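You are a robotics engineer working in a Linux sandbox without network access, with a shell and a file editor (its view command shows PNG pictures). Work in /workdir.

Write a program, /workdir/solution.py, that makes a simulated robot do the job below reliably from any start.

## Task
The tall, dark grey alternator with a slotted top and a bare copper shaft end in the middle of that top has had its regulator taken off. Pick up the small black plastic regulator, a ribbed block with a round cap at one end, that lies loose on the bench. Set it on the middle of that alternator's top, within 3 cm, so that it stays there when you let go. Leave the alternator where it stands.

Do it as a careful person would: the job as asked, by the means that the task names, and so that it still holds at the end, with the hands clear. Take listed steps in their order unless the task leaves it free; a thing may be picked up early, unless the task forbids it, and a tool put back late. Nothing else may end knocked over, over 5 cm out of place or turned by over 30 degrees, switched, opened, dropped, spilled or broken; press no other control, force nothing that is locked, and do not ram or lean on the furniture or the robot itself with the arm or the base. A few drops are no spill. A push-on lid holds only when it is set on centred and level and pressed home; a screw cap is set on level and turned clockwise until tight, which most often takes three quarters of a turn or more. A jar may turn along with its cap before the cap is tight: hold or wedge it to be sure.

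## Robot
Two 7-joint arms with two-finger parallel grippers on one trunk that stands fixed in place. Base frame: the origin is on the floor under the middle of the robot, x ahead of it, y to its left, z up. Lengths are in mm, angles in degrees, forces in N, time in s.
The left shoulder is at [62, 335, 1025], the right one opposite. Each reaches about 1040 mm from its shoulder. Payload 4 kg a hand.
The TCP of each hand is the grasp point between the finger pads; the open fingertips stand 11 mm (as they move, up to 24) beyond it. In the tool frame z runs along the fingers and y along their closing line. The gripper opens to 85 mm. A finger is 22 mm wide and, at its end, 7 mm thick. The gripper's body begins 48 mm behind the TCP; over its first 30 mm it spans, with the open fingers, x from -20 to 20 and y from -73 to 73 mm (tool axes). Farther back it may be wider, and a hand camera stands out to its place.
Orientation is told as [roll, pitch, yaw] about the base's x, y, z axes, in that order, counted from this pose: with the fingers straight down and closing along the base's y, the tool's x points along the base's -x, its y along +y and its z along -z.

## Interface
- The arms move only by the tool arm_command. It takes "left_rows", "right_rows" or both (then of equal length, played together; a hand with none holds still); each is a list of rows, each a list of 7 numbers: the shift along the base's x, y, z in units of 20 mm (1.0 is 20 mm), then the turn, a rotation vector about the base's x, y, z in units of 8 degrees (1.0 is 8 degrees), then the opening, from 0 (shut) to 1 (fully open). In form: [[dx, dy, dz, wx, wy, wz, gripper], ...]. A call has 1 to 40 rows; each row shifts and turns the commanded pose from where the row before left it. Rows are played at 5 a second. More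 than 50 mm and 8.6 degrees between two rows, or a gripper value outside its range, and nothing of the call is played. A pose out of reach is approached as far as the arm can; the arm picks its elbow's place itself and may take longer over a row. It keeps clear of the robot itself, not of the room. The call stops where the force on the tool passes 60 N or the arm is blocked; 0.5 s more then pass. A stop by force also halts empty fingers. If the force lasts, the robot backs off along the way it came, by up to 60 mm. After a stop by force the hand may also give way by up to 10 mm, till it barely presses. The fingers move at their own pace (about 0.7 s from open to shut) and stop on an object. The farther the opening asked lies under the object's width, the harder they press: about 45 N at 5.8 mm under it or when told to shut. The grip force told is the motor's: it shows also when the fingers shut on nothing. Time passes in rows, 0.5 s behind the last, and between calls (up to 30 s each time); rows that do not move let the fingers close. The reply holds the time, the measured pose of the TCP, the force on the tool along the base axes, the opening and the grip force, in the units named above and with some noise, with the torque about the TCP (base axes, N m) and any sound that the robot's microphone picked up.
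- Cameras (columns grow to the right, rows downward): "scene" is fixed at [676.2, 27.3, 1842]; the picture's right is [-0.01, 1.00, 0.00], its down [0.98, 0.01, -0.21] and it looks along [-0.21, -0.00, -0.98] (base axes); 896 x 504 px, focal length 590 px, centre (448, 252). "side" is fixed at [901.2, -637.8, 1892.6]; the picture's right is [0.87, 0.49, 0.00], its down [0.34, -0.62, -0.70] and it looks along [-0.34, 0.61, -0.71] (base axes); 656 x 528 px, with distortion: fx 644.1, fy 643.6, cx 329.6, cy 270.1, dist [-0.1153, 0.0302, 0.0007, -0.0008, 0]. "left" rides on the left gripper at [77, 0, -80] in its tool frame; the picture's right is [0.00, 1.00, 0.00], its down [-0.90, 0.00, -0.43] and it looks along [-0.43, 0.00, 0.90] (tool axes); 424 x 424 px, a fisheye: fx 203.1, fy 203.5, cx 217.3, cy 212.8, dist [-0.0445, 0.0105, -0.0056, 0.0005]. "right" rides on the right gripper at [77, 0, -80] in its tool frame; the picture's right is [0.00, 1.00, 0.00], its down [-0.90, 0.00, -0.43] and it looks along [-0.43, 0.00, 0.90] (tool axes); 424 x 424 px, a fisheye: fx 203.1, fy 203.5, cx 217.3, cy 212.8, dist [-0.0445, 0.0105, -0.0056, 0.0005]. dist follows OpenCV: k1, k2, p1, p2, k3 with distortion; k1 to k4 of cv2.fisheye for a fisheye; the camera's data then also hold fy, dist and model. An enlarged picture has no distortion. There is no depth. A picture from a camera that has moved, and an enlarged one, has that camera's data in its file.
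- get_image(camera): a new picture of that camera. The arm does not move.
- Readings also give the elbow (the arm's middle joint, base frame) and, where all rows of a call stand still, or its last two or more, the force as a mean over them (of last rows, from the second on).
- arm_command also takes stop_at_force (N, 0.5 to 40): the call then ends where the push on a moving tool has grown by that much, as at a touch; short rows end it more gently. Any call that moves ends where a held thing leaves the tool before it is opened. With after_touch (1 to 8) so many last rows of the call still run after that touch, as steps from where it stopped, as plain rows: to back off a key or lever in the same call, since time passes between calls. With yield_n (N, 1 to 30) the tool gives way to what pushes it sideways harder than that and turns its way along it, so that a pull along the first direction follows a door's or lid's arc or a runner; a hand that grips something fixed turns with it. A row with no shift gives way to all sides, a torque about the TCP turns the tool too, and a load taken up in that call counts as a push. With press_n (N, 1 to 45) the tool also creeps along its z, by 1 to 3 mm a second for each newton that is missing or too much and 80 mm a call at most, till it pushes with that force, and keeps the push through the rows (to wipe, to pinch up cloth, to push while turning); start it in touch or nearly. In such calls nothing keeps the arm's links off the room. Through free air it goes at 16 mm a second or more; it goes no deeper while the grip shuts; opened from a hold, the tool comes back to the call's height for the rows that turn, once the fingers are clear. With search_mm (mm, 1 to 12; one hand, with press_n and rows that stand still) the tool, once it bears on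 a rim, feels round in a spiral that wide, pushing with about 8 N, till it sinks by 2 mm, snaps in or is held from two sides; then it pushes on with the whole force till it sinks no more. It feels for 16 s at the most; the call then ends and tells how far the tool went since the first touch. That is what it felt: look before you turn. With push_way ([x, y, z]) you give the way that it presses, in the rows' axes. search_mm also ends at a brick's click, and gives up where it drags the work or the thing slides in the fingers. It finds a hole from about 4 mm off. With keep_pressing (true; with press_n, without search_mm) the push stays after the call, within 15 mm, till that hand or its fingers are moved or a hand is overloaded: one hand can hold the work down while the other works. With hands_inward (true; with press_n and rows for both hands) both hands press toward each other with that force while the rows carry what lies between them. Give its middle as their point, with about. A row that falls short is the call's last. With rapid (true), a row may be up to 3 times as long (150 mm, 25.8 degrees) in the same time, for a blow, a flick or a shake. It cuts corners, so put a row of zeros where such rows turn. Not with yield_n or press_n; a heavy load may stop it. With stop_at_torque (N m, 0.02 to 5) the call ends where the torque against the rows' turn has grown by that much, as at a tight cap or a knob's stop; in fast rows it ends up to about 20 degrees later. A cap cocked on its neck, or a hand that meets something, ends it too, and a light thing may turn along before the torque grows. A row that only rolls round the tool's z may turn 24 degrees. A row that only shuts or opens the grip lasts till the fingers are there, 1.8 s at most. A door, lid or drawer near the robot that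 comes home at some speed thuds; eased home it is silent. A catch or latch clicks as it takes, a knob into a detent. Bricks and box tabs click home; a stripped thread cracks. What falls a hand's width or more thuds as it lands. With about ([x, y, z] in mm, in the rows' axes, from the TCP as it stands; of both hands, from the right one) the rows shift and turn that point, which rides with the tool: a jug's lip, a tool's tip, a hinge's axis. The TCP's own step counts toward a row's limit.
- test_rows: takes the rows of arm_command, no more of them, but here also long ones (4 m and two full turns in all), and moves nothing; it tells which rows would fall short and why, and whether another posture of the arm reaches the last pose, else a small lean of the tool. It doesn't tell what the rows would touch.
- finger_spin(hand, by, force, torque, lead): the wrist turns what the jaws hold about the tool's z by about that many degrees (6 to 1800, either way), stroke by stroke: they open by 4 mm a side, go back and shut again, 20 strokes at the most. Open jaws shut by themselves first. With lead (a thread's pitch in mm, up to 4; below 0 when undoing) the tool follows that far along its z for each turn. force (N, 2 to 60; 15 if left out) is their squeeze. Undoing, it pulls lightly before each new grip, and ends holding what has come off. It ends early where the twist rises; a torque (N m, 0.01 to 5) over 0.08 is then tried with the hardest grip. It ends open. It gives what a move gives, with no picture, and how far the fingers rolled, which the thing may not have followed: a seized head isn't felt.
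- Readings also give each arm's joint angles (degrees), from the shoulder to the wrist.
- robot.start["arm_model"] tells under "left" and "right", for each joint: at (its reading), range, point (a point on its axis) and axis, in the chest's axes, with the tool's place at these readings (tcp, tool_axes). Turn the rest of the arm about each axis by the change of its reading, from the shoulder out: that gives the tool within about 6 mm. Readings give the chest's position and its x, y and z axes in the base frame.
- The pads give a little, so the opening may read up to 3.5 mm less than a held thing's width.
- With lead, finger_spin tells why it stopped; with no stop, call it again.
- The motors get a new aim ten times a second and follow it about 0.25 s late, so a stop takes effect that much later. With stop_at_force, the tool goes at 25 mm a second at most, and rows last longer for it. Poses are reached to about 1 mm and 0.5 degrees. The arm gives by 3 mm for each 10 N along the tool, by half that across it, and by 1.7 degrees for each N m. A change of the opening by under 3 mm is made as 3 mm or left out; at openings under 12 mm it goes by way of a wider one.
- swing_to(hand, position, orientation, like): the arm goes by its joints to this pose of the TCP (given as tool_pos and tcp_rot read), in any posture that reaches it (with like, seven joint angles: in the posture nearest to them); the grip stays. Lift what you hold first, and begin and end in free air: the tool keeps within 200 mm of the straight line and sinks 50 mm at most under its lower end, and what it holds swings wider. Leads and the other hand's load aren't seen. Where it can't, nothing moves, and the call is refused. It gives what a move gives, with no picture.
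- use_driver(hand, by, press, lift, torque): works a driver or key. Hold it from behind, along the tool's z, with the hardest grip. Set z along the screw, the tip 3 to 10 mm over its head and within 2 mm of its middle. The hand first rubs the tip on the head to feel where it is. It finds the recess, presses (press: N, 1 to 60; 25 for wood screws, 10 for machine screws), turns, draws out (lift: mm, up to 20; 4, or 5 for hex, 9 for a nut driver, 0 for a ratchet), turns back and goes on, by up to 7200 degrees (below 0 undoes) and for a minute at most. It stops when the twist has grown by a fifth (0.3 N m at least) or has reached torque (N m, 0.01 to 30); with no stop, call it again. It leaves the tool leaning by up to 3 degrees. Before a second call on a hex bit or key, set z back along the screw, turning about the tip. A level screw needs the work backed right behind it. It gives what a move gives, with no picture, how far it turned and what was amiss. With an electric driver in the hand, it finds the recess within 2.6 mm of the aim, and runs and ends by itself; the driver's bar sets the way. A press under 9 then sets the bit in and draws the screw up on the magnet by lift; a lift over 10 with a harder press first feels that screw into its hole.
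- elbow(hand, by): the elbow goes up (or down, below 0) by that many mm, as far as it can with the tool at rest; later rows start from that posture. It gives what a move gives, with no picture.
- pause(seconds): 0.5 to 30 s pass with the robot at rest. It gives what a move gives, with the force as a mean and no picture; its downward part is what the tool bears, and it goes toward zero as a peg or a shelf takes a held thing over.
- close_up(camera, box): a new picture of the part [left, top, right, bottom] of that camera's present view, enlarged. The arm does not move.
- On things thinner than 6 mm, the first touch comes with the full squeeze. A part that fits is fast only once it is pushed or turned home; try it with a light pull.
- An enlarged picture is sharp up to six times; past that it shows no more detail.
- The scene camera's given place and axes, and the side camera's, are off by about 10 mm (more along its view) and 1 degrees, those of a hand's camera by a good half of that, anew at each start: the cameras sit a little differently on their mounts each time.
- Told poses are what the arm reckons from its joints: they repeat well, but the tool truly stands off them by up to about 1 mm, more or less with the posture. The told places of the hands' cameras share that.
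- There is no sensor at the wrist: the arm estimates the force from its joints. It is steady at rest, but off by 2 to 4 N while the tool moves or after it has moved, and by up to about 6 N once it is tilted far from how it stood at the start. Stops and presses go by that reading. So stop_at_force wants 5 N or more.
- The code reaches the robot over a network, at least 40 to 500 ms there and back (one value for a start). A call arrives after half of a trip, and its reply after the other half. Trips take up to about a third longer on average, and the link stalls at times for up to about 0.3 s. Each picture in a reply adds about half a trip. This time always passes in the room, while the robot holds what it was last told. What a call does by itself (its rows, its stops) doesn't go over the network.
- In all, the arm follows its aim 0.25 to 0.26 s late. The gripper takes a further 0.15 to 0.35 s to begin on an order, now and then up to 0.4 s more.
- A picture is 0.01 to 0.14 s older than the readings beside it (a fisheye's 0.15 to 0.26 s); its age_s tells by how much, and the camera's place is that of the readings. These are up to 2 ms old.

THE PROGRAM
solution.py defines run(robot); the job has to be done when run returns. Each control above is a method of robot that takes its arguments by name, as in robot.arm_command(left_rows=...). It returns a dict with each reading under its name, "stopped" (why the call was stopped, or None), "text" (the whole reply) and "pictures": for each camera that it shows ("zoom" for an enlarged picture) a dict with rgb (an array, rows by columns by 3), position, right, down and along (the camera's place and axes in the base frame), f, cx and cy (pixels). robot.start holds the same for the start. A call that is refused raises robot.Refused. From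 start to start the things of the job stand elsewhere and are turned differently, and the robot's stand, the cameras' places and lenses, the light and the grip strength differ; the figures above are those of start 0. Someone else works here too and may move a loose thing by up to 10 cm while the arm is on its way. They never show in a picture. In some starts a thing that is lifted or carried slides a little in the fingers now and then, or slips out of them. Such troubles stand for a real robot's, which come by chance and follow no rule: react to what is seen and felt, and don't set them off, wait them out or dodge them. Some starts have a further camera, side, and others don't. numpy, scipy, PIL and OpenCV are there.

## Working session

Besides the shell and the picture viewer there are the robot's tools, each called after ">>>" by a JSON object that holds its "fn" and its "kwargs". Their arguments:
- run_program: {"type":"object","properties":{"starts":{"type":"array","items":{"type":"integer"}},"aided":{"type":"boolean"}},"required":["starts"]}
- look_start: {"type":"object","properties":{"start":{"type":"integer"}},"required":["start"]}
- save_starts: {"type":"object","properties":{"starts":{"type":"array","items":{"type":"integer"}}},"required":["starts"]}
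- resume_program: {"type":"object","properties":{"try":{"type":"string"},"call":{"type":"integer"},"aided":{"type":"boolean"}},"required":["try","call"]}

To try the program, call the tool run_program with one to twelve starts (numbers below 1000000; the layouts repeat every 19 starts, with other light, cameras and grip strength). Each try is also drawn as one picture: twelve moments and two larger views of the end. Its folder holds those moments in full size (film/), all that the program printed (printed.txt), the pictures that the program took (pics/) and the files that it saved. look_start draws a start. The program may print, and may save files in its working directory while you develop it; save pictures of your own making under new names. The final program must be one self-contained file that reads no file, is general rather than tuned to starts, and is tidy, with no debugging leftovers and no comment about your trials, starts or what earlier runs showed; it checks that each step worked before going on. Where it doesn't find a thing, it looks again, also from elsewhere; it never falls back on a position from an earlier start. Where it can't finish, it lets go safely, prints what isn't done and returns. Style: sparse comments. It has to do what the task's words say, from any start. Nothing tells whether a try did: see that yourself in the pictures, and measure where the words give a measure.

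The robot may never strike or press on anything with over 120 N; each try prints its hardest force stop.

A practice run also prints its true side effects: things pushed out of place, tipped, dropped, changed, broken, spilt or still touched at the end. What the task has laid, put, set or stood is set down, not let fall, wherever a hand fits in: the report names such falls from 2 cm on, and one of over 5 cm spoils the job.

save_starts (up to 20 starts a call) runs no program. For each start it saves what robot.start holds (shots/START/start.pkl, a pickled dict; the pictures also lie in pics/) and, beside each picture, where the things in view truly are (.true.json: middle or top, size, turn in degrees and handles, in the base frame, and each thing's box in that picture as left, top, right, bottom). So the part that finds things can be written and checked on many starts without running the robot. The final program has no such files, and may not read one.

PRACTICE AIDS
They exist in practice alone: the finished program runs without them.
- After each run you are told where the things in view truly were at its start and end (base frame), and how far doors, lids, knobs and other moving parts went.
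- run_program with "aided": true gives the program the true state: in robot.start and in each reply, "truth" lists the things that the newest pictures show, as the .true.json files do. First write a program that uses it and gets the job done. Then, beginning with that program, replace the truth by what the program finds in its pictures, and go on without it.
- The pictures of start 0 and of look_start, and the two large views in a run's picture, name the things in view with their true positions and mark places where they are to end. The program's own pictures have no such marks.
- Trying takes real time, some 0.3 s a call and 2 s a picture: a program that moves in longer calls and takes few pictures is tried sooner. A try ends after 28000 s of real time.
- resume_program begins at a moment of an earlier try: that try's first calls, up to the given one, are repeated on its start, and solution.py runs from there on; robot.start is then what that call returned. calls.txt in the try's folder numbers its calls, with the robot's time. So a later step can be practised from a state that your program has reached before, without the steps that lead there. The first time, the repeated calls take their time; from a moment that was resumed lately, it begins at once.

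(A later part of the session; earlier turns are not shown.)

View /workdir/pics/a.png

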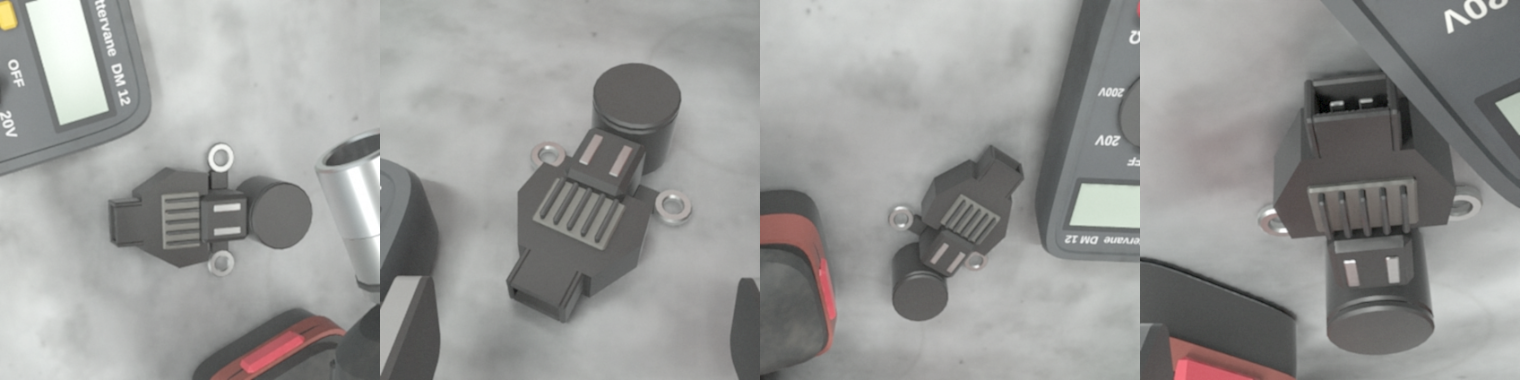

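```bash
cd /workdir; wc -l dev/src/*.py; cat dev/mk.sh; cat dev/src/1_geometry.py dev/src/2_*.py
```

```text
  166 dev/src/1_geometry.py
  144 dev/src/2_pictures.py
  179 dev/src/3_room.py
  123 dev/src/4_models.py
  171 dev/src/5_finding.py
  231 dev/src/6_planning.py
  331 dev/src/7_job.py
 1345 total
cd /workdir; python3 dev/build.py solution.py; [ "$1" = clean ] || cat dev/debug.py >> solution.py; python3 -c "import ast;ast.parse(open('/workdir/solution.py').read())"
"""Sets the loose regulator on the middle of the dark alternator's top.

The hand camera surveys the bench. Its pictures give its own true mounting, a map of
the free space and the places of both parts. Lengths are in mm, angles in degrees.
"""
import functools
import itertools

import cv2
import numpy as np
from scipy import ndimage
from scipy.optimize import least_squares
from scipy.spatial import ConvexHull
from scipy.spatial.transform import Rotation
from scipy.special import softmax

rng = np.random.default_rng(0)
norm = np.linalg.norm
UP = np.array([0.0, 0.0, 1.0])


class Trouble(Exception):
    """A step did not work."""


# Geometry: a pose is a 4 x 4 matrix, or a stack of them.

def unit(v):
    return v / (norm(v, axis=-1, keepdims=True) + 1e-12)


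def polar(radius, azimuth, z=0.0):
    a = np.radians(azimuth)
    return np.stack(np.broadcast_arrays(radius * np.cos(a), radius * np.sin(a), z), -1)


def pose(position=(0, 0, 0), rotvec=(0, 0, 0)):
    position, rotvec = np.broadcast_arrays(np.asarray(position, float), np.asarray(rotvec, float))
    T = np.zeros(position.shape[:-1] + (4, 4))
    T[..., :3, :3] = Rotation.from_rotvec(rotvec.copy(), degrees=True).as_matrix()
    T[..., :3, 3] = position
    T[..., 3, 3] = 1
    return T


def turn(axis, angle):
    return pose(rotvec=np.multiply.outer(angle, np.eye(3)["xyz".index(axis)]))


def frame(position, x, y, z):
    T = pose(position)
    T[:3, :3] = Rotation.from_matrix(np.column_stack([x, y, z])).as_matrix()
    return T


def inv(T):
    return np.linalg.inv(T)


def apply(T, points):
    return points @ np.swapaxes(T[..., :3, :3], -1, -2) + T[..., None, :3, 3]


def shifted(T, by):
    return pose(by) @ T


def turn_between(A, B):
    return Rotation.from_matrix(B[..., :3, :3] @ np.swapaxes(A[..., :3, :3], -1, -2)).as_rotvec(degrees=True)


def between(A, B, share):
    """The poses that lie these shares of the way from A to B."""
    share = np.asarray(share, float)[..., None]
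    T = pose(rotvec=share * turn_between(A, B)) @ A
    T[..., :3, 3] = A[:3, 3] + share * (B[:3, 3] - A[:3, 3])
    return T


def twisted(A, B, twist, share):
    """Like between, but with that much of the turn made about the poses' own z."""
    return between(A, B @ turn("z", -twist), share) @ turn("z", share * twist)


def along(a, b, step):
    n = max(1, round(norm(b - a) / step))
    return a + np.outer((np.arange(n) + 0.5) / n, b - a)


class Prism:
    """A convex outline, drawn out along an axis from lo to hi."""

    def __init__(self, outline, lo, hi, axis=2, shine=0):
        self.shine = shine
        low, high = (np.insert(np.array(outline, float), axis, h, axis=1) for h in (lo, hi))
        self.corners = np.vstack([low, high])
        self.edges = [*zip(low, high), *zip(low, np.roll(low, 1, 0)), *zip(high, np.roll(high, 1, 0))]
        self.planes = np.unique(ConvexHull(self.corners).equations.round(4), axis=0)

    def skin(self, step):
        lo, hi = self.corners.min(0), self.corners.max(0)
        axes = [np.linspace(a, b, int(np.ceil((b - a) / step)) + 1) for a, b in zip(lo, hi)]
        grid = np.stack(np.meshgrid(*axes), -1).reshape(-1, 3)
        depth = grid @ self.planes[:, :3].T + self.planes[:, 3]
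        face, depth = depth.argmax(1), depth.max(1)
        faces = (grid - self.planes[face, :3] * depth[:, None])[(depth < 0.01) & (depth > -0.7 * step)]
        return thinned(np.vstack([self.corners, *(along(a, b, step) for a, b in self.edges), faces]), 0.8 * step)

    def hit(self, origin, rays):
        """How far each ray goes till it meets the prism, and the normal there."""
        slope = rays @ self.planes[:, :3].T + 1e-12
        reach = -(self.planes[:, :3] @ origin + self.planes[:, 3]) / slope
        entry = np.where(slope < 0, reach, -np.inf)
        near, far = entry.max(1), np.where(slope > 0, reach, np.inf).min(1)
        return np.where((near < far) & (near > 0), near, np.inf), self.planes[entry.argmax(1), :3]


def thinned(points, step):
    return points[np.unique(np.round(points / step), axis=0, return_index=True)[1]]


def skin(prisms, step):
    return np.vstack([p.skin(step) for p in prisms])


def gap(prisms, points):
    """About how far each point lies outside the prisms."""
    return np.min([(points @ p.planes[:, :3].T + p.planes[:, 3]).max(-1) for p in prisms], axis=0)


def rect(a0, a1, b0, b1):
    return [(a0, b0), (a1, b0), (a1, b1), (a0, b1)]


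def disc(a, b, radius, sides=16):
    return polar(radius, np.arange(sides) * 360 / sides)[:, :2] + (a, b)


# The hand, in the tool's frame.

CAMERA = frame([77, 0, -80], [0, 1, 0], [-0.9, 0, -0.43], [-0.43, 0, 0.9])
OPEN = 85.0
WRIST = np.array([0.0, 0.0, -310.0])
HAND = [Prism(rect(-20, 20, -38, 38), -105, -47), Prism(disc(0, 0, 40, 12), -280, -100),
        Prism(disc(0, 0, 48, 12), -355, -270), Prism(rect(-53, -28, -18, 18), -119, -81),
        Prism(rect(60, 98, -17, 17), -116, -76), Prism(rect(30, 70, -17, 17), -145, -100),
        Prism(rect(35, 81, -47, 47), -168, -143)]


def fingertip(width):
    """How far the fingertips stand beyond the TCP."""
    return np.sqrt(57.5 ** 2 - (width / 2 - 5.7) ** 2) - 33


def fingers(width):
    h, t = width / 2, fingertip(width)
    links = (([(h, t), (h + 8, t), (h + 9, t - 38), (h, t - 38)], 11),
             ([(h, t - 34), (h + 12, t - 32), (h + 31, t - 46), (h + 31, t - 56), (h, t - 50)], 14),
             ([(h + 31, t - 48), (69, -72), (69, -92), (10, -84), (h, t - 46)], 20))
    return [Prism(np.multiply(outline, (side, 1)), -x, x, axis=0) for outline, x in links for side in (1, -1)]


def leaning(azimuth, lean, spin):
    """The tool with its wrist leant toward the azimuth. At spin 0 the camera is on the low side."""
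    return turn("z", azimuth) @ turn("y", lean) @ turn("x", 180) @ turn("z", spin)


# Pictures

def sample(image, uv, outside=0.0):
    flat = np.ascontiguousarray(uv, "f4").reshape(-1, 2)
    rows = np.pad(flat, ((0, 1024 - len(flat) % 1024), (0, 0))).reshape(-1, 1024, 2)
    values = cv2.remap(image, rows, None, cv2.INTER_LINEAR, borderValue=(outside,) * 4)
    return values.reshape((-1,) + image.shape[2:])[:len(flat)].reshape(uv.shape[:-1] + image.shape[2:])


def blurred(image, sigma):
    return cv2.GaussianBlur(np.asarray(image, "f4"), (0, 0), sigma)


class View:
    """A picture of the hand's camera, whole or enlarged."""

    def __init__(self, picture, width, held=None, offset=np.eye(4)):
        self.rgb = np.asarray(picture["rgb"], "u1")
        self.grey = self.rgb.mean(2, dtype="f4")
        self.log = np.log(self.grey + 20)
        self.focal = np.array([picture["f"], picture.get("fy", picture["f"])])
        self.centre = np.array([picture["cx"], picture["cy"]]) - 0.5
        self.bend = picture["dist"] if picture.get("model") == "fisheye" else None
        self.told = frame(*(picture[k] for k in ("position", "right", "down", "along")))
        self.tool = self.told @ inv(CAMERA)
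        self.width, self.held = width, held
        self.mount(offset)

    def mount(self, offset):
        """Puts the camera that far off its told place, and masks what the hand hides."""
        self.pose = self.told @ offset
        self.eye = self.pose[:3, 3]
        v, u = np.indices(self.grey.shape)
        self.rays = (self.bearings(np.dstack([u, v])) @ self.pose[:3, :3].T).astype("f4")
        self.free = np.ones(self.grey.shape, "f4")
        if self.bend is not None:
            self.free[np.hypot(u - u.mean(), v - v.mean()) > u.mean() - 8] = 0
        self.hide(self.tool, fingers(self.width) + HAND[:1])
        if self.held is not None:
            self.hide(self.tool @ self.held, REGULATOR.parts)

    def hide(self, T, prisms):
        for prism in prisms:
            points = apply(inv(self.pose) @ T, prism.skin(8))
            points = points[unit(points)[:, 2] > 0.3]
            if len(points) > 2:
                cv2.fillConvexPoly(self.free, cv2.convexHull(self.pixels(points).astype("i4")), 0)
        self.free = cv2.erode(self.free, np.ones((5, 5), "u1"))

    def stretch(self, angle):
        return 1 + angle ** 2 * np.polyval(self.bend[::-1], angle ** 2)

    def pixels(self, points):
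        xy, z = points[..., :2], points[..., 2:]
        if self.bend is None:
            return xy / np.maximum(z, 1.0) * self.focal + self.centre
        r = np.hypot(xy[..., :1], xy[..., 1:]) + 1e-9
        angle = np.minimum(np.arctan2(r, z), 1.3)
        return xy * (angle * self.stretch(angle) / r) * self.focal + self.centre

    def project(self, points):
        return self.pixels((points - self.eye) @ self.pose[:3, :3])

    def bearings(self, uv):
        xy = (uv - self.centre) / self.focal
        if self.bend is None:
            return unit(np.insert(xy, 2, 1.0, axis=-1))
        angle = r = norm(xy, axis=-1, keepdims=True)
        for _ in range(5):
            angle = r / self.stretch(np.minimum(angle, 1.3))
        return np.concatenate([unit(xy) * np.sin(angle), np.cos(angle)], -1)

    def at(self, image, points, outside=0.0):
        return sample(image, self.project(points), outside)

    def scale(self, point):
        """Pixels to the mm there."""
        return self.focal[0] / norm(point - self.eye)


def features(view):
    image = cv2.resize((255 * (view.grey / 255) ** 0.7).astype("u1"), None, fx=2, fy=2, interpolation=cv2.INTER_CUBIC)
    mask = cv2.resize(cv2.erode(view.free, np.ones((9, 9))), None, fx=2, fy=2).astype("u1")
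    points, marks = cv2.SIFT_create(3000, contrastThreshold=0.015, enable_precise_upscale=True).detectAndCompute(image, mask)
    if len(points) < 2:
        return np.zeros((2, 3)), np.zeros((2, 128))
    return view.bearings(np.array([p.pt for p in points]) / 2 - 0.25), np.sqrt(marks / marks.sum(1, keepdims=True))


def matches(views):
    """Features seen twice: the two views' numbers and the two bearings."""
    found, pairs = [features(v) for v in views], []
    for i, j in itertools.combinations(range(len(views)), 2):
        unlike = 1 - found[i][1] @ found[j][1].T
        best, two = unlike.argmin(1), np.partition(unlike, 1, axis=1)
        good = (unlike.argmin(0)[best] == np.arange(len(best))) & (two[:, 0] < 0.6 * two[:, 1])
        a, b = found[i][0][good], found[j][0][best[good]]
        ray_a, ray_b = a @ views[i].told[:3, :3].T, b @ views[j].told[:3, :3].T
        off_plane = (unit(np.cross(views[j].eye - views[i].eye, ray_a)) * ray_b).sum(1)
        good = (np.abs(off_plane) < 0.06) & ((ray_a * ray_b).sum(1) < 0.998) & (norm(views[j].eye - views[i].eye) > 20)
        pairs.append((np.full(good.sum(), i), np.full(good.sum(), j), a[good], b[good]))
    return [np.concatenate(column) for column in zip(*pairs)]


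def calibrate(views):
    """Finds the camera's offset on its mount, at which matched rays meet. Returns it and those points."""
    first, second, a, b = matches(views)
    if len(a) < 200:
        raise Trouble("the pictures have too little in common")
    told = np.array([v.told for v in views])

    def offsets(x):
        own = x[:6] + (x[6:].reshape(-1, 6) if len(x) > 6 else 0)
        return pose(own[..., :3], own[..., 3:])

    def rays(x):
        T = told @ offsets(x)
        return (T[first, :3, 3], np.einsum("nij,nj->ni", T[first, :3, :3], a),
                T[second, :3, 3], np.einsum("nij,nj->ni", T[second, :3, :3], b))

    def miss(x):
        p, u, q, v = rays(x)
        m, n = np.cross(q - p, u), np.cross(q - p, v)
        return views[0].focal[0] * (m * v).sum(1) / np.sqrt((m * m + n * n).sum(1))

    def weighed(x):
        e = miss(x) / 0.3
        return np.r_[np.sign(e) * np.sqrt(np.log1p(e * e)), x / spread]

    x = np.zeros(6)
    for scale in (2.0, 0.5):
        x = least_squares(lambda y: np.r_[miss(y), y / np.repeat([20, 2], 3)], x, loss="cauchy", f_scale=scale).x
    good = np.abs(miss(x)) < 1
    first, second, a, b = first[good], second[good], a[good], b[good]
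    spread = np.r_[np.repeat([6, 0.7], 3), np.tile(np.repeat([0.4, 0.06], 3), len(views))]
    x = least_squares(weighed, np.r_[x, np.zeros(6 * len(views))], ftol=1e-4).x
    for view, offset in zip(views, offsets(x)):
        view.mount(offset)
    p, u, q, v = rays(x)
    n = np.cross(u, v)
    points = p + u * ((np.cross(q - p, v) * n).sum(1) / (n * n).sum(1))[:, None]
    return offsets(x[:6]), points[norm(n, axis=1) > 0.2]
```

```bash
cd /workdir; cat dev/src/3_*.py dev/src/4_*.py
```

```text
# The room

def grid(xs, ys, z):
    return np.stack(np.broadcast_arrays(xs[:, None], ys[None, :], z), -1)


def ranges(view, others, heights):
    """How far off the thing in each pixel is: the level plane at which the views agree best."""
    def mean(image, size=7):
        return cv2.blur(image, (size, size))

    def texture(v):
        without_red = np.log(v.rgb[..., 1:].mean(2, dtype="f4") + 20)
        return blurred(without_red, 0.7) - blurred(without_red, 4)

    shape = view.grey.shape[::-1]
    drop = np.maximum(-view.rays[..., 2], 0.15)
    slopes = cv2.resize(view.rays / drop[..., None], None, fx=0.25, fy=0.25)
    a, textures = texture(view), [texture(v) for v in others]
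    noise = 0.02 ** 2
    mean_a = mean(a)
    spread_a = np.abs(mean(a * a) - mean_a ** 2) + noise
    scores = np.zeros(heights.shape + a.shape, "f4")
    for layer, z in enumerate(heights):
        best = [np.zeros_like(a)] * 3
        for other, image in zip(others, textures):
            uv = cv2.resize(other.project(view.eye + slopes * (view.eye[2] - z)).astype("f4"), shape)
            b = cv2.remap(image, uv, None, cv2.INTER_LINEAR)
            mean_b = mean(b)
            alike = (mean(a * b) - mean_a * mean_b) / np.sqrt(spread_a * (np.abs(mean(b * b) - mean_b ** 2) + noise))
            alike = mean(alike * cv2.remap(other.free, uv, None, cv2.INTER_NEAREST), 3)
            for k in range(3):
                best[k], alike = np.maximum(best[k], alike), np.minimum(best[k], alike)
        scores[layer] = sum(best) / 3
    k = np.clip(scores.argmax(0), 1, len(heights) - 2)
    lo, mid, hi = (np.take_along_axis(scores, k[None] + d, 0)[0] for d in (-1, 0, 1))
    z = heights[k] + (heights[1] - heights[0]) * np.clip((hi - lo) / np.maximum(4 * mid - 2 * hi - 2 * lo, 1e-4), -0.5, 0.5)
    return np.where((mid > 0.5) & (view.free > 0) & (drop > 0.3), (view.eye[2] - z) / drop, np.nan).astype("f4")


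def agreed_ranges(views, heights):
    """Each view's ranges, where three more views bear them out."""
    found = [ranges(v, sorted(views, key=lambda o: norm(o.eye - v.eye))[1:7], heights) for v in views]
    kept = []
    for view, own in zip(views, found):
        known = np.isfinite(own)
        points = view.eye + view.rays[known] * own[known, None]
        votes = sum(np.abs(v.at(r, points, np.nan) - norm(points - v.eye, axis=1)) < 5
                    for v, r in zip(views, found) if v is not view)
        known[known] = votes >= 3
        kept.append(np.where(known, own, np.nan))
    return kept


def plain(view):
    """The pixels that look like the bare bench top: light, even and without colour."""
    grey, colour = blurred(view.grey, 0.7), blurred(view.rgb, 0.7)
    below = (view.free > 0) & (view.rays[..., 2] < -0.7)
    level = np.percentile(grey[below], 85)
    colour = colour / np.median(colour[below & (grey >= level)], axis=0)
    neutral = np.ptp(colour, axis=2) < 0.2 * colour.max(2)
    even = np.hypot(*np.gradient(np.log(grey + 25))) < 0.06
    return ((grey > 0.5 * level) & neutral & even & (view.rays[..., 2] < -0.3)) * view.free


def bare_ranges(views, masks, bench):
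    """Each view's ranges to the bench top, where it and two more see that bare."""
    found = []
    for view, mask in zip(views, masks):
        reach = (bench - view.eye[2]) / np.minimum(view.rays[..., 2], -0.3)
        votes = sum(v.at(m, view.eye + view.rays * reach[..., None]) for v, m in zip(views, masks))
        found.append(np.where((mask > 0) & (votes > 2.5), reach, np.nan).astype("f4"))
    return found


def on_strands(views, points):
    """Which points lie on thin coloured things, such as a straw, that have no face to take a range from."""
    votes, seen = np.zeros((2, len(points)), "f4")
    for done, view in enumerate(views):
        colour = np.ptp(np.log(blurred(view.rgb, 0.6) + 15), axis=2)
        ridge = cv2.morphologyEx(colour, cv2.MORPH_TOPHAT, np.ones((5, 5)))
        thin = np.clip(ridge / 0.15, 0, 1) * (ridge > 0.5 * cv2.dilate(ridge, np.ones((5, 5)))) * view.free
        left = (seen - votes < 2.5) & (done - votes < len(views) - 4)
        uv = view.project(points[left])
        votes[left] += sample(cv2.dilate(thin, np.ones((2, 2))), uv + 0.5)
        seen[left] += sample(view.free, uv)
    return (votes > 5) & (seen - votes < 2.5)


def distances(cells, most):
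    """How many cells it is from each to the nearest of these, up to the most."""
    flat = np.array([np.minimum(cv2.distanceTransform((~layer).astype("u1"), cv2.DIST_L2, 0), most) ** 2 for layer in cells])
    found = np.empty_like(flat)
    for i in range(len(flat)):
        others = np.arange(max(i - most, 0), min(i + most + 1, len(flat)))
        found[i] = np.sqrt((flat[others] + ((others - i) ** 2).astype("f4")[:, None, None]).min(0))
    return found


class Room:
    """The bench's height and rim, and a grid of what stands on it."""
    CELL = 4.0

    def __init__(self, views, heights):
        lowest = np.percentile(heights[heights > np.median(heights) - 200], 5)
        measured = agreed_ranges(views, np.arange(lowest - 20, lowest + 280, 4.0))
        clouds = [v.eye.astype("f4") + v.rays * r[..., None] for v, r in zip(views, measured)]
        masks = [plain(v) for v in views]
        even = np.vstack([c[(m > 0) & np.isfinite(r)] for c, m, r in zip(clouds, masks, measured)])
        counts, edges = np.histogram(even[:, 2], np.arange(lowest - 20, lowest + 20, 0.5))
        self.bench = edges[ndimage.gaussian_filter1d(counts.astype(float), 2).argmax()] + 0.25
        bare = bare_ranges(views, masks, self.bench)

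        self.corner, shape = np.array([350, -450, self.bench + 5]), np.array([190, 290, 80])
        top = self.counted(even[np.abs(even[:, 2] - self.bench) < 2] + 7 * UP, shape).any(2)
        top &= ndimage.uniform_filter(top.astype("f4"), 7) > 0.4
        self.rim = ConvexHull(self.corner[:2] + (np.argwhere(top) + 0.5) * self.CELL).equations
        points = np.vstack([c[np.isfinite(r) & np.isnan(b)] for c, r, b in zip(clouds, measured, bare)])
        hits = self.counted(points, shape)
        hits *= ndimage.uniform_filter(hits, 3) * 27 >= 10
        # Whatever lies under a seen surface is solid, unless the views look through it.
        roof = (hits > 0) | ndimage.binary_closing(hits > 0, np.ones((7, 7, 1)))
        self.solid = np.maximum.accumulate(roof[..., ::-1], axis=2)[..., ::-1].copy()
        points = self.points(self.solid)
        through = sum(v.at(np.where(np.isnan(b), r - 10, b), points, np.nan) > norm(points - v.eye, axis=1)
                      for v, r, b in zip(views, measured, bare))
        support = ndimage.maximum_filter1d(hits, 5, axis=2, origin=-2)
        self.solid[self.solid] = through < 2 + support[self.solid] / 2
        self.faces = self.solid & (hits > 0)
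        self.add_strands(views)
        self.update()

    def add_strands(self, views):
        for first in range(0, 140, 20):
            air = np.zeros_like(self.solid)
            air[first:first + 20, :, 25:] = ~self.solid[first:first + 20, :, 25:]
            self.solid[air] = on_strands(views, self.points(air))

    def counted(self, points, shape):
        cells = np.floor((points - self.corner) / self.CELL).astype(int)
        counts = np.zeros(shape, "f4")
        np.add.at(counts, tuple(cells[((cells >= 0) & (cells < shape)).all(1)].T), 1)
        return counts

    def points(self, cells):
        return self.corner + (np.argwhere(cells) + 0.5) * self.CELL

    def update(self):
        labels = ndimage.label(self.solid, np.ones((3, 3, 3)))[0][self.solid]
        self.solid[self.solid] = np.bincount(labels)[labels] >= 12
        self.distance = distances(self.solid, 30)
        self.distance[self.solid] = 1 - distances(~self.solid, 15)[self.solid]
        self.distance *= self.CELL

    def replace(self, T, prisms, margin, others=()):
        """Frees the cells about the prisms at pose T, and fills in the others."""
        self.solid[self.solid] = gap(prisms, apply(inv(T), self.points(self.solid))) > margin
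        if others:
            self.solid |= self.counted(apply(T, skin(others, 3)), self.solid.shape) > 0
        self.update()

    def gap(self, points):
        cells = np.moveaxis((points - self.corner) / self.CELL - 0.5, -1, 0)
        return ndimage.map_coordinates(self.distance, cells, order=1, mode="nearest")

    def inset(self, points):
        """How far inside the seen bench top the points lie."""
        return -(points[..., :2] @ self.rim[:, :2].T + self.rim[:, 2]).max(-1)

    def tops(self):
        """The height of each column over the bench."""
        return (self.solid * (5 + self.CELL * np.arange(1, self.solid.shape[2] + 1, dtype="f4"))).max(2)

    def shows(self, view, point):
        """Whether nothing hides the point from that view."""
        sight = along(point + 35 * unit(view.eye - point), view.eye, 5)
        return view.at(view.free, point[None])[0] > 0.9 and self.gap(sight).min() > 3


# The two parts, and how their edges are fitted to pictures

class Model:
    """Prisms that are hollow (shine -1), dark (0), grey (1) or bright metal (2), before a ground of a given shine."""

    def __init__(self, parts, ground=1.6):
        self.parts, self.ground = parts, ground
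        edges = [edge for part in parts for edge in part.edges]
        pieces = [along(a, b, 2.0) for a, b in edges]
        self.points = np.vstack(pieces)
        self.ways = np.repeat([unit(b - a) for a, b in edges], [len(p) for p in pieces], axis=0)

    def seen(self, eye, points):
        rays = unit(points - eye)
        depths, normals = zip(*(part.hit(eye, rays) for part in self.parts))
        first, each = np.argmin(depths, 0), np.arange(len(rays))
        depth = np.minimum(np.array(depths)[first, each], 1e4)
        shine = np.where(depth < 1e4, np.array([part.shine for part in self.parts])[first], self.ground)
        return depth, np.array(normals)[first, each], shine

    def edges(self, T, view):
        """Visible edge points, the way across each toward its brighter side, and how sure that is."""
        eye = apply(inv(T), view.eye[None])[0]
        across = unit(np.cross(self.points - eye, self.ways))
        (d0, n0, s0), (d1, n1, s1) = (self.seen(eye, self.points + k * across) for k in (-0.1, 0.1))
        sure = np.abs(s1 - s0) > 0.5
        sharp = sure | (np.abs(d1 - d0) > 2) | ((n0 * n1).sum(1) < 0.8)
        keep = sharp & (np.abs(np.minimum(d0, d1) - norm(self.points - eye, axis=1)) < 1.5)
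        keep &= view.at(view.free, apply(T, self.points)) > 0.9
        return self.points[keep], (across * np.where(s1 < s0, -1, 1)[:, None])[keep], sure[keep]

    def contrast(self, T, tries, view, reach):
        """How well the picture's light and dark agree, that far either side of the edges, for poses near T."""
        points, across, sure = self.edges(T, view)
        if sure.sum() < 30:
            return np.zeros(tries.shape[:-2])
        pixel = 1 / view.scale(T[:3, 3])
        reach = max(reach, pixel)
        image = blurred(view.log, 0.4 * reach / pixel)
        dark, light = (view.at(image, apply(tries, (points + k * across)[sure]), np.nan) for k in (-reach, reach))
        return np.nan_to_num(np.tanh((light - dark) / 0.3)).mean(-1)

    def score(self, T, views):
        return float(np.mean([self.contrast(T, T, view, 1.0) for view in views]))

    def evidence(self, T, views):
        """Like score, but a sum over the edges: it tells between poses that show different ones."""
        return sum(self.edges(T, view)[2].sum() * (self.contrast(T, T, view, 1.0) - 0.2) for view in views)

    def steps(self, T, view, coarse):
        """For each edge point: how a change of pose moves it, and the steps in brightness found across it."""
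        points, across, sure = self.edges(T, view)
        scale = view.scale(T[:3, 3])
        size = max(1 / scale, 0.3 * coarse)
        line = np.arange(-7, 7.1, 0.5) * size
        probes = apply(T, points[:, None] + line[:, None] * across[:, None])
        profile = view.at(blurred(view.grey, 0.6 * size * scale), probes, np.nan)
        slope = np.nan_to_num(profile[:, 2:] - profile[:, :-2]) / (np.nan_to_num(profile).mean(1, keepdims=True) + 20)
        slope = np.where(sure[:, None], np.maximum(slope, 0), 0.5 * np.abs(slope))
        a, b, c = slope[:, :-2], slope[:, 1:-1], slope[:, 2:]
        place = line[2:-2] + 0.25 * size * np.clip((c - a) / np.maximum(2 * b - a - c, 1e-6), -1, 1)
        strength = ((b > a) & (b >= c)) * b ** 2 / (b ** 2 + 0.05 ** 2) * np.where(sure, 1, 0.5)[:, None]
        moves = np.hstack([across, np.radians(np.cross(points, across))])
        return moves, place, strength, np.full(len(points), size)

    def fit(self, T, views, spread, stages=(3, 2, 1, 1)):
        """The pose near T that suits the pictures. Spread: six ways in which T may be off, in its own axes."""
        gone, prior = np.zeros(6), inv(spread.T @ spread)
        for coarse in stages:
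            moves, place, strength, size = (np.concatenate(c) for c in zip(*(self.steps(T, v, coarse) for v in views)))
            x = np.zeros(6)
            for slack in np.geomspace(3, 1, 8):
                pull = strength * np.exp(-0.5 * ((place - (moves @ x)[:, None]) / (slack * size[:, None])) ** 2)
                aim = (pull * place).sum(1) / (pull.sum(1) + 1e-9)
                weighed = moves.T * (pull.sum(1) / (pull.sum(1) + 0.3) / (4 * size) ** 2)
                x = np.linalg.solve(weighed @ moves + prior, weighed @ aim - prior @ gone)
            gone += x
            T = T @ pose(x[:3], x[3:])
        return T

    def search(self, T, views, spread):
        """Like fit, but from several likely poses. Returns the best one and its score."""
        off = rng.uniform(-1.5, 1.5, (1500, 6)) @ spread
        tries = T @ pose(off[:, :3], off[:, 3:])
        order = np.argsort(-sum(self.contrast(T, tries, view, 2.5) for view in views))
        found = [self.fit(start, views, spread) for start in (T, *tries[order[:3]])]
        scores = [self.score(each, views) for each in found]
        best = np.argmax(np.add(scores, [0.02, 0, 0, 0]))
        return found[best], scores[best]


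def pin(radius, azimuth, size, lo, hi, shine=0, sides=10):
    return Prism(disc(*polar(radius, azimuth)[:2], size, sides), lo, hi, shine=shine)


# The regulator's origin is under its middle; y points to the cap.
CAP = Prism(disc(0, 28.7, 14.5, 24), 0, 28)
BODY = Prism([(19.2, -1.2), (21.2, -15.4), (12.2, -31.5), (-12.2, -31.5), (-21.2, -15.4), (-19.2, -1.2)], 0, 15)
REGULATOR = Model([
    CAP, BODY, Prism(rect(-9.3, 9.3, -43.2, -30), 3, 14.6), Prism(rect(-19, 19, 4.4, 13.5), 0, 2),
    Prism([(-10, 0), (10, 0), (10, 19.8), (8, 22.4), (-8, 22.4), (-10, 19.8)], -6.3, 14.1, axis=1),
    Prism(rect(-11.6, 11.6, -22.5, -6.3), 14, 16.8, shine=1),
    *(Prism(rect(x - 0.6, x + 0.6, -21.8, -6.3), 16, 19.2) for x in np.arange(-2, 3) * 4.6),
    *(Prism(rect(x - 1.3, x + 1.3, -1.2, 10.6), 21.5, 22.7, shine=2) for x in (-5.1, 5.1)),
    *(Prism(disc(x, 9, 5.9, 12), 0, 2, shine=2) for x in (-24, 24)),
    *(Prism(disc(x, 9, 3.1, 10), -0.05, 2.05, shine=1) for x in (-24, 24)),
    Prism(disc(0, 28.7, 11, 20), -0.05, 1, shine=-1), Prism(rect(-8, 8, -43.25, -42), 4.3, 13.3, shine=-1)])
REGULATOR_ON_DARK = Model(REGULATOR.parts, 0.3)

# The alternator's origin is on its shaft end; x points to the middle of the rectifier plate.
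HEIGHT = 143.0
DIODES = [(33.2, a) for a in (17, 51, 84.5, -17, -51, -84.5)]
BOLTS = [(44.7, a) for a in (98, -32.6, -98)]
STUD = (38.2, 35)
ALTERNATOR = Model([
    pin(0, 0, 65, -120, -42, sides=32), pin(0, 0, 58.3, -50, -24.2, sides=32),
    pin(0, 0, 6.8, -3, 0, sides=12), pin(0, 0, 7.6, -20, -1.4, 2, 12),
    pin(0, 0, 13.6, -30, -23.8, 2, 16), pin(0, 0, 12, -30, -23.6, 0, 16),
    *(pin(*place, 3.7, -9.3, -8.3, 2) for place in DIODES), *(pin(*place, 3.3, -8.2, -7.2, 2) for place in BOLTS),
    *(pin(30.5, a, 5.8, -15.4, -14.4, 2) for a in (-129.5, 129.5)), *(pin(30.5, a, 2.9, -15, -14.2) for a in (-129.5, 129.5)),
    pin(*STUD, 3.3, -3, 9, 2)])
```

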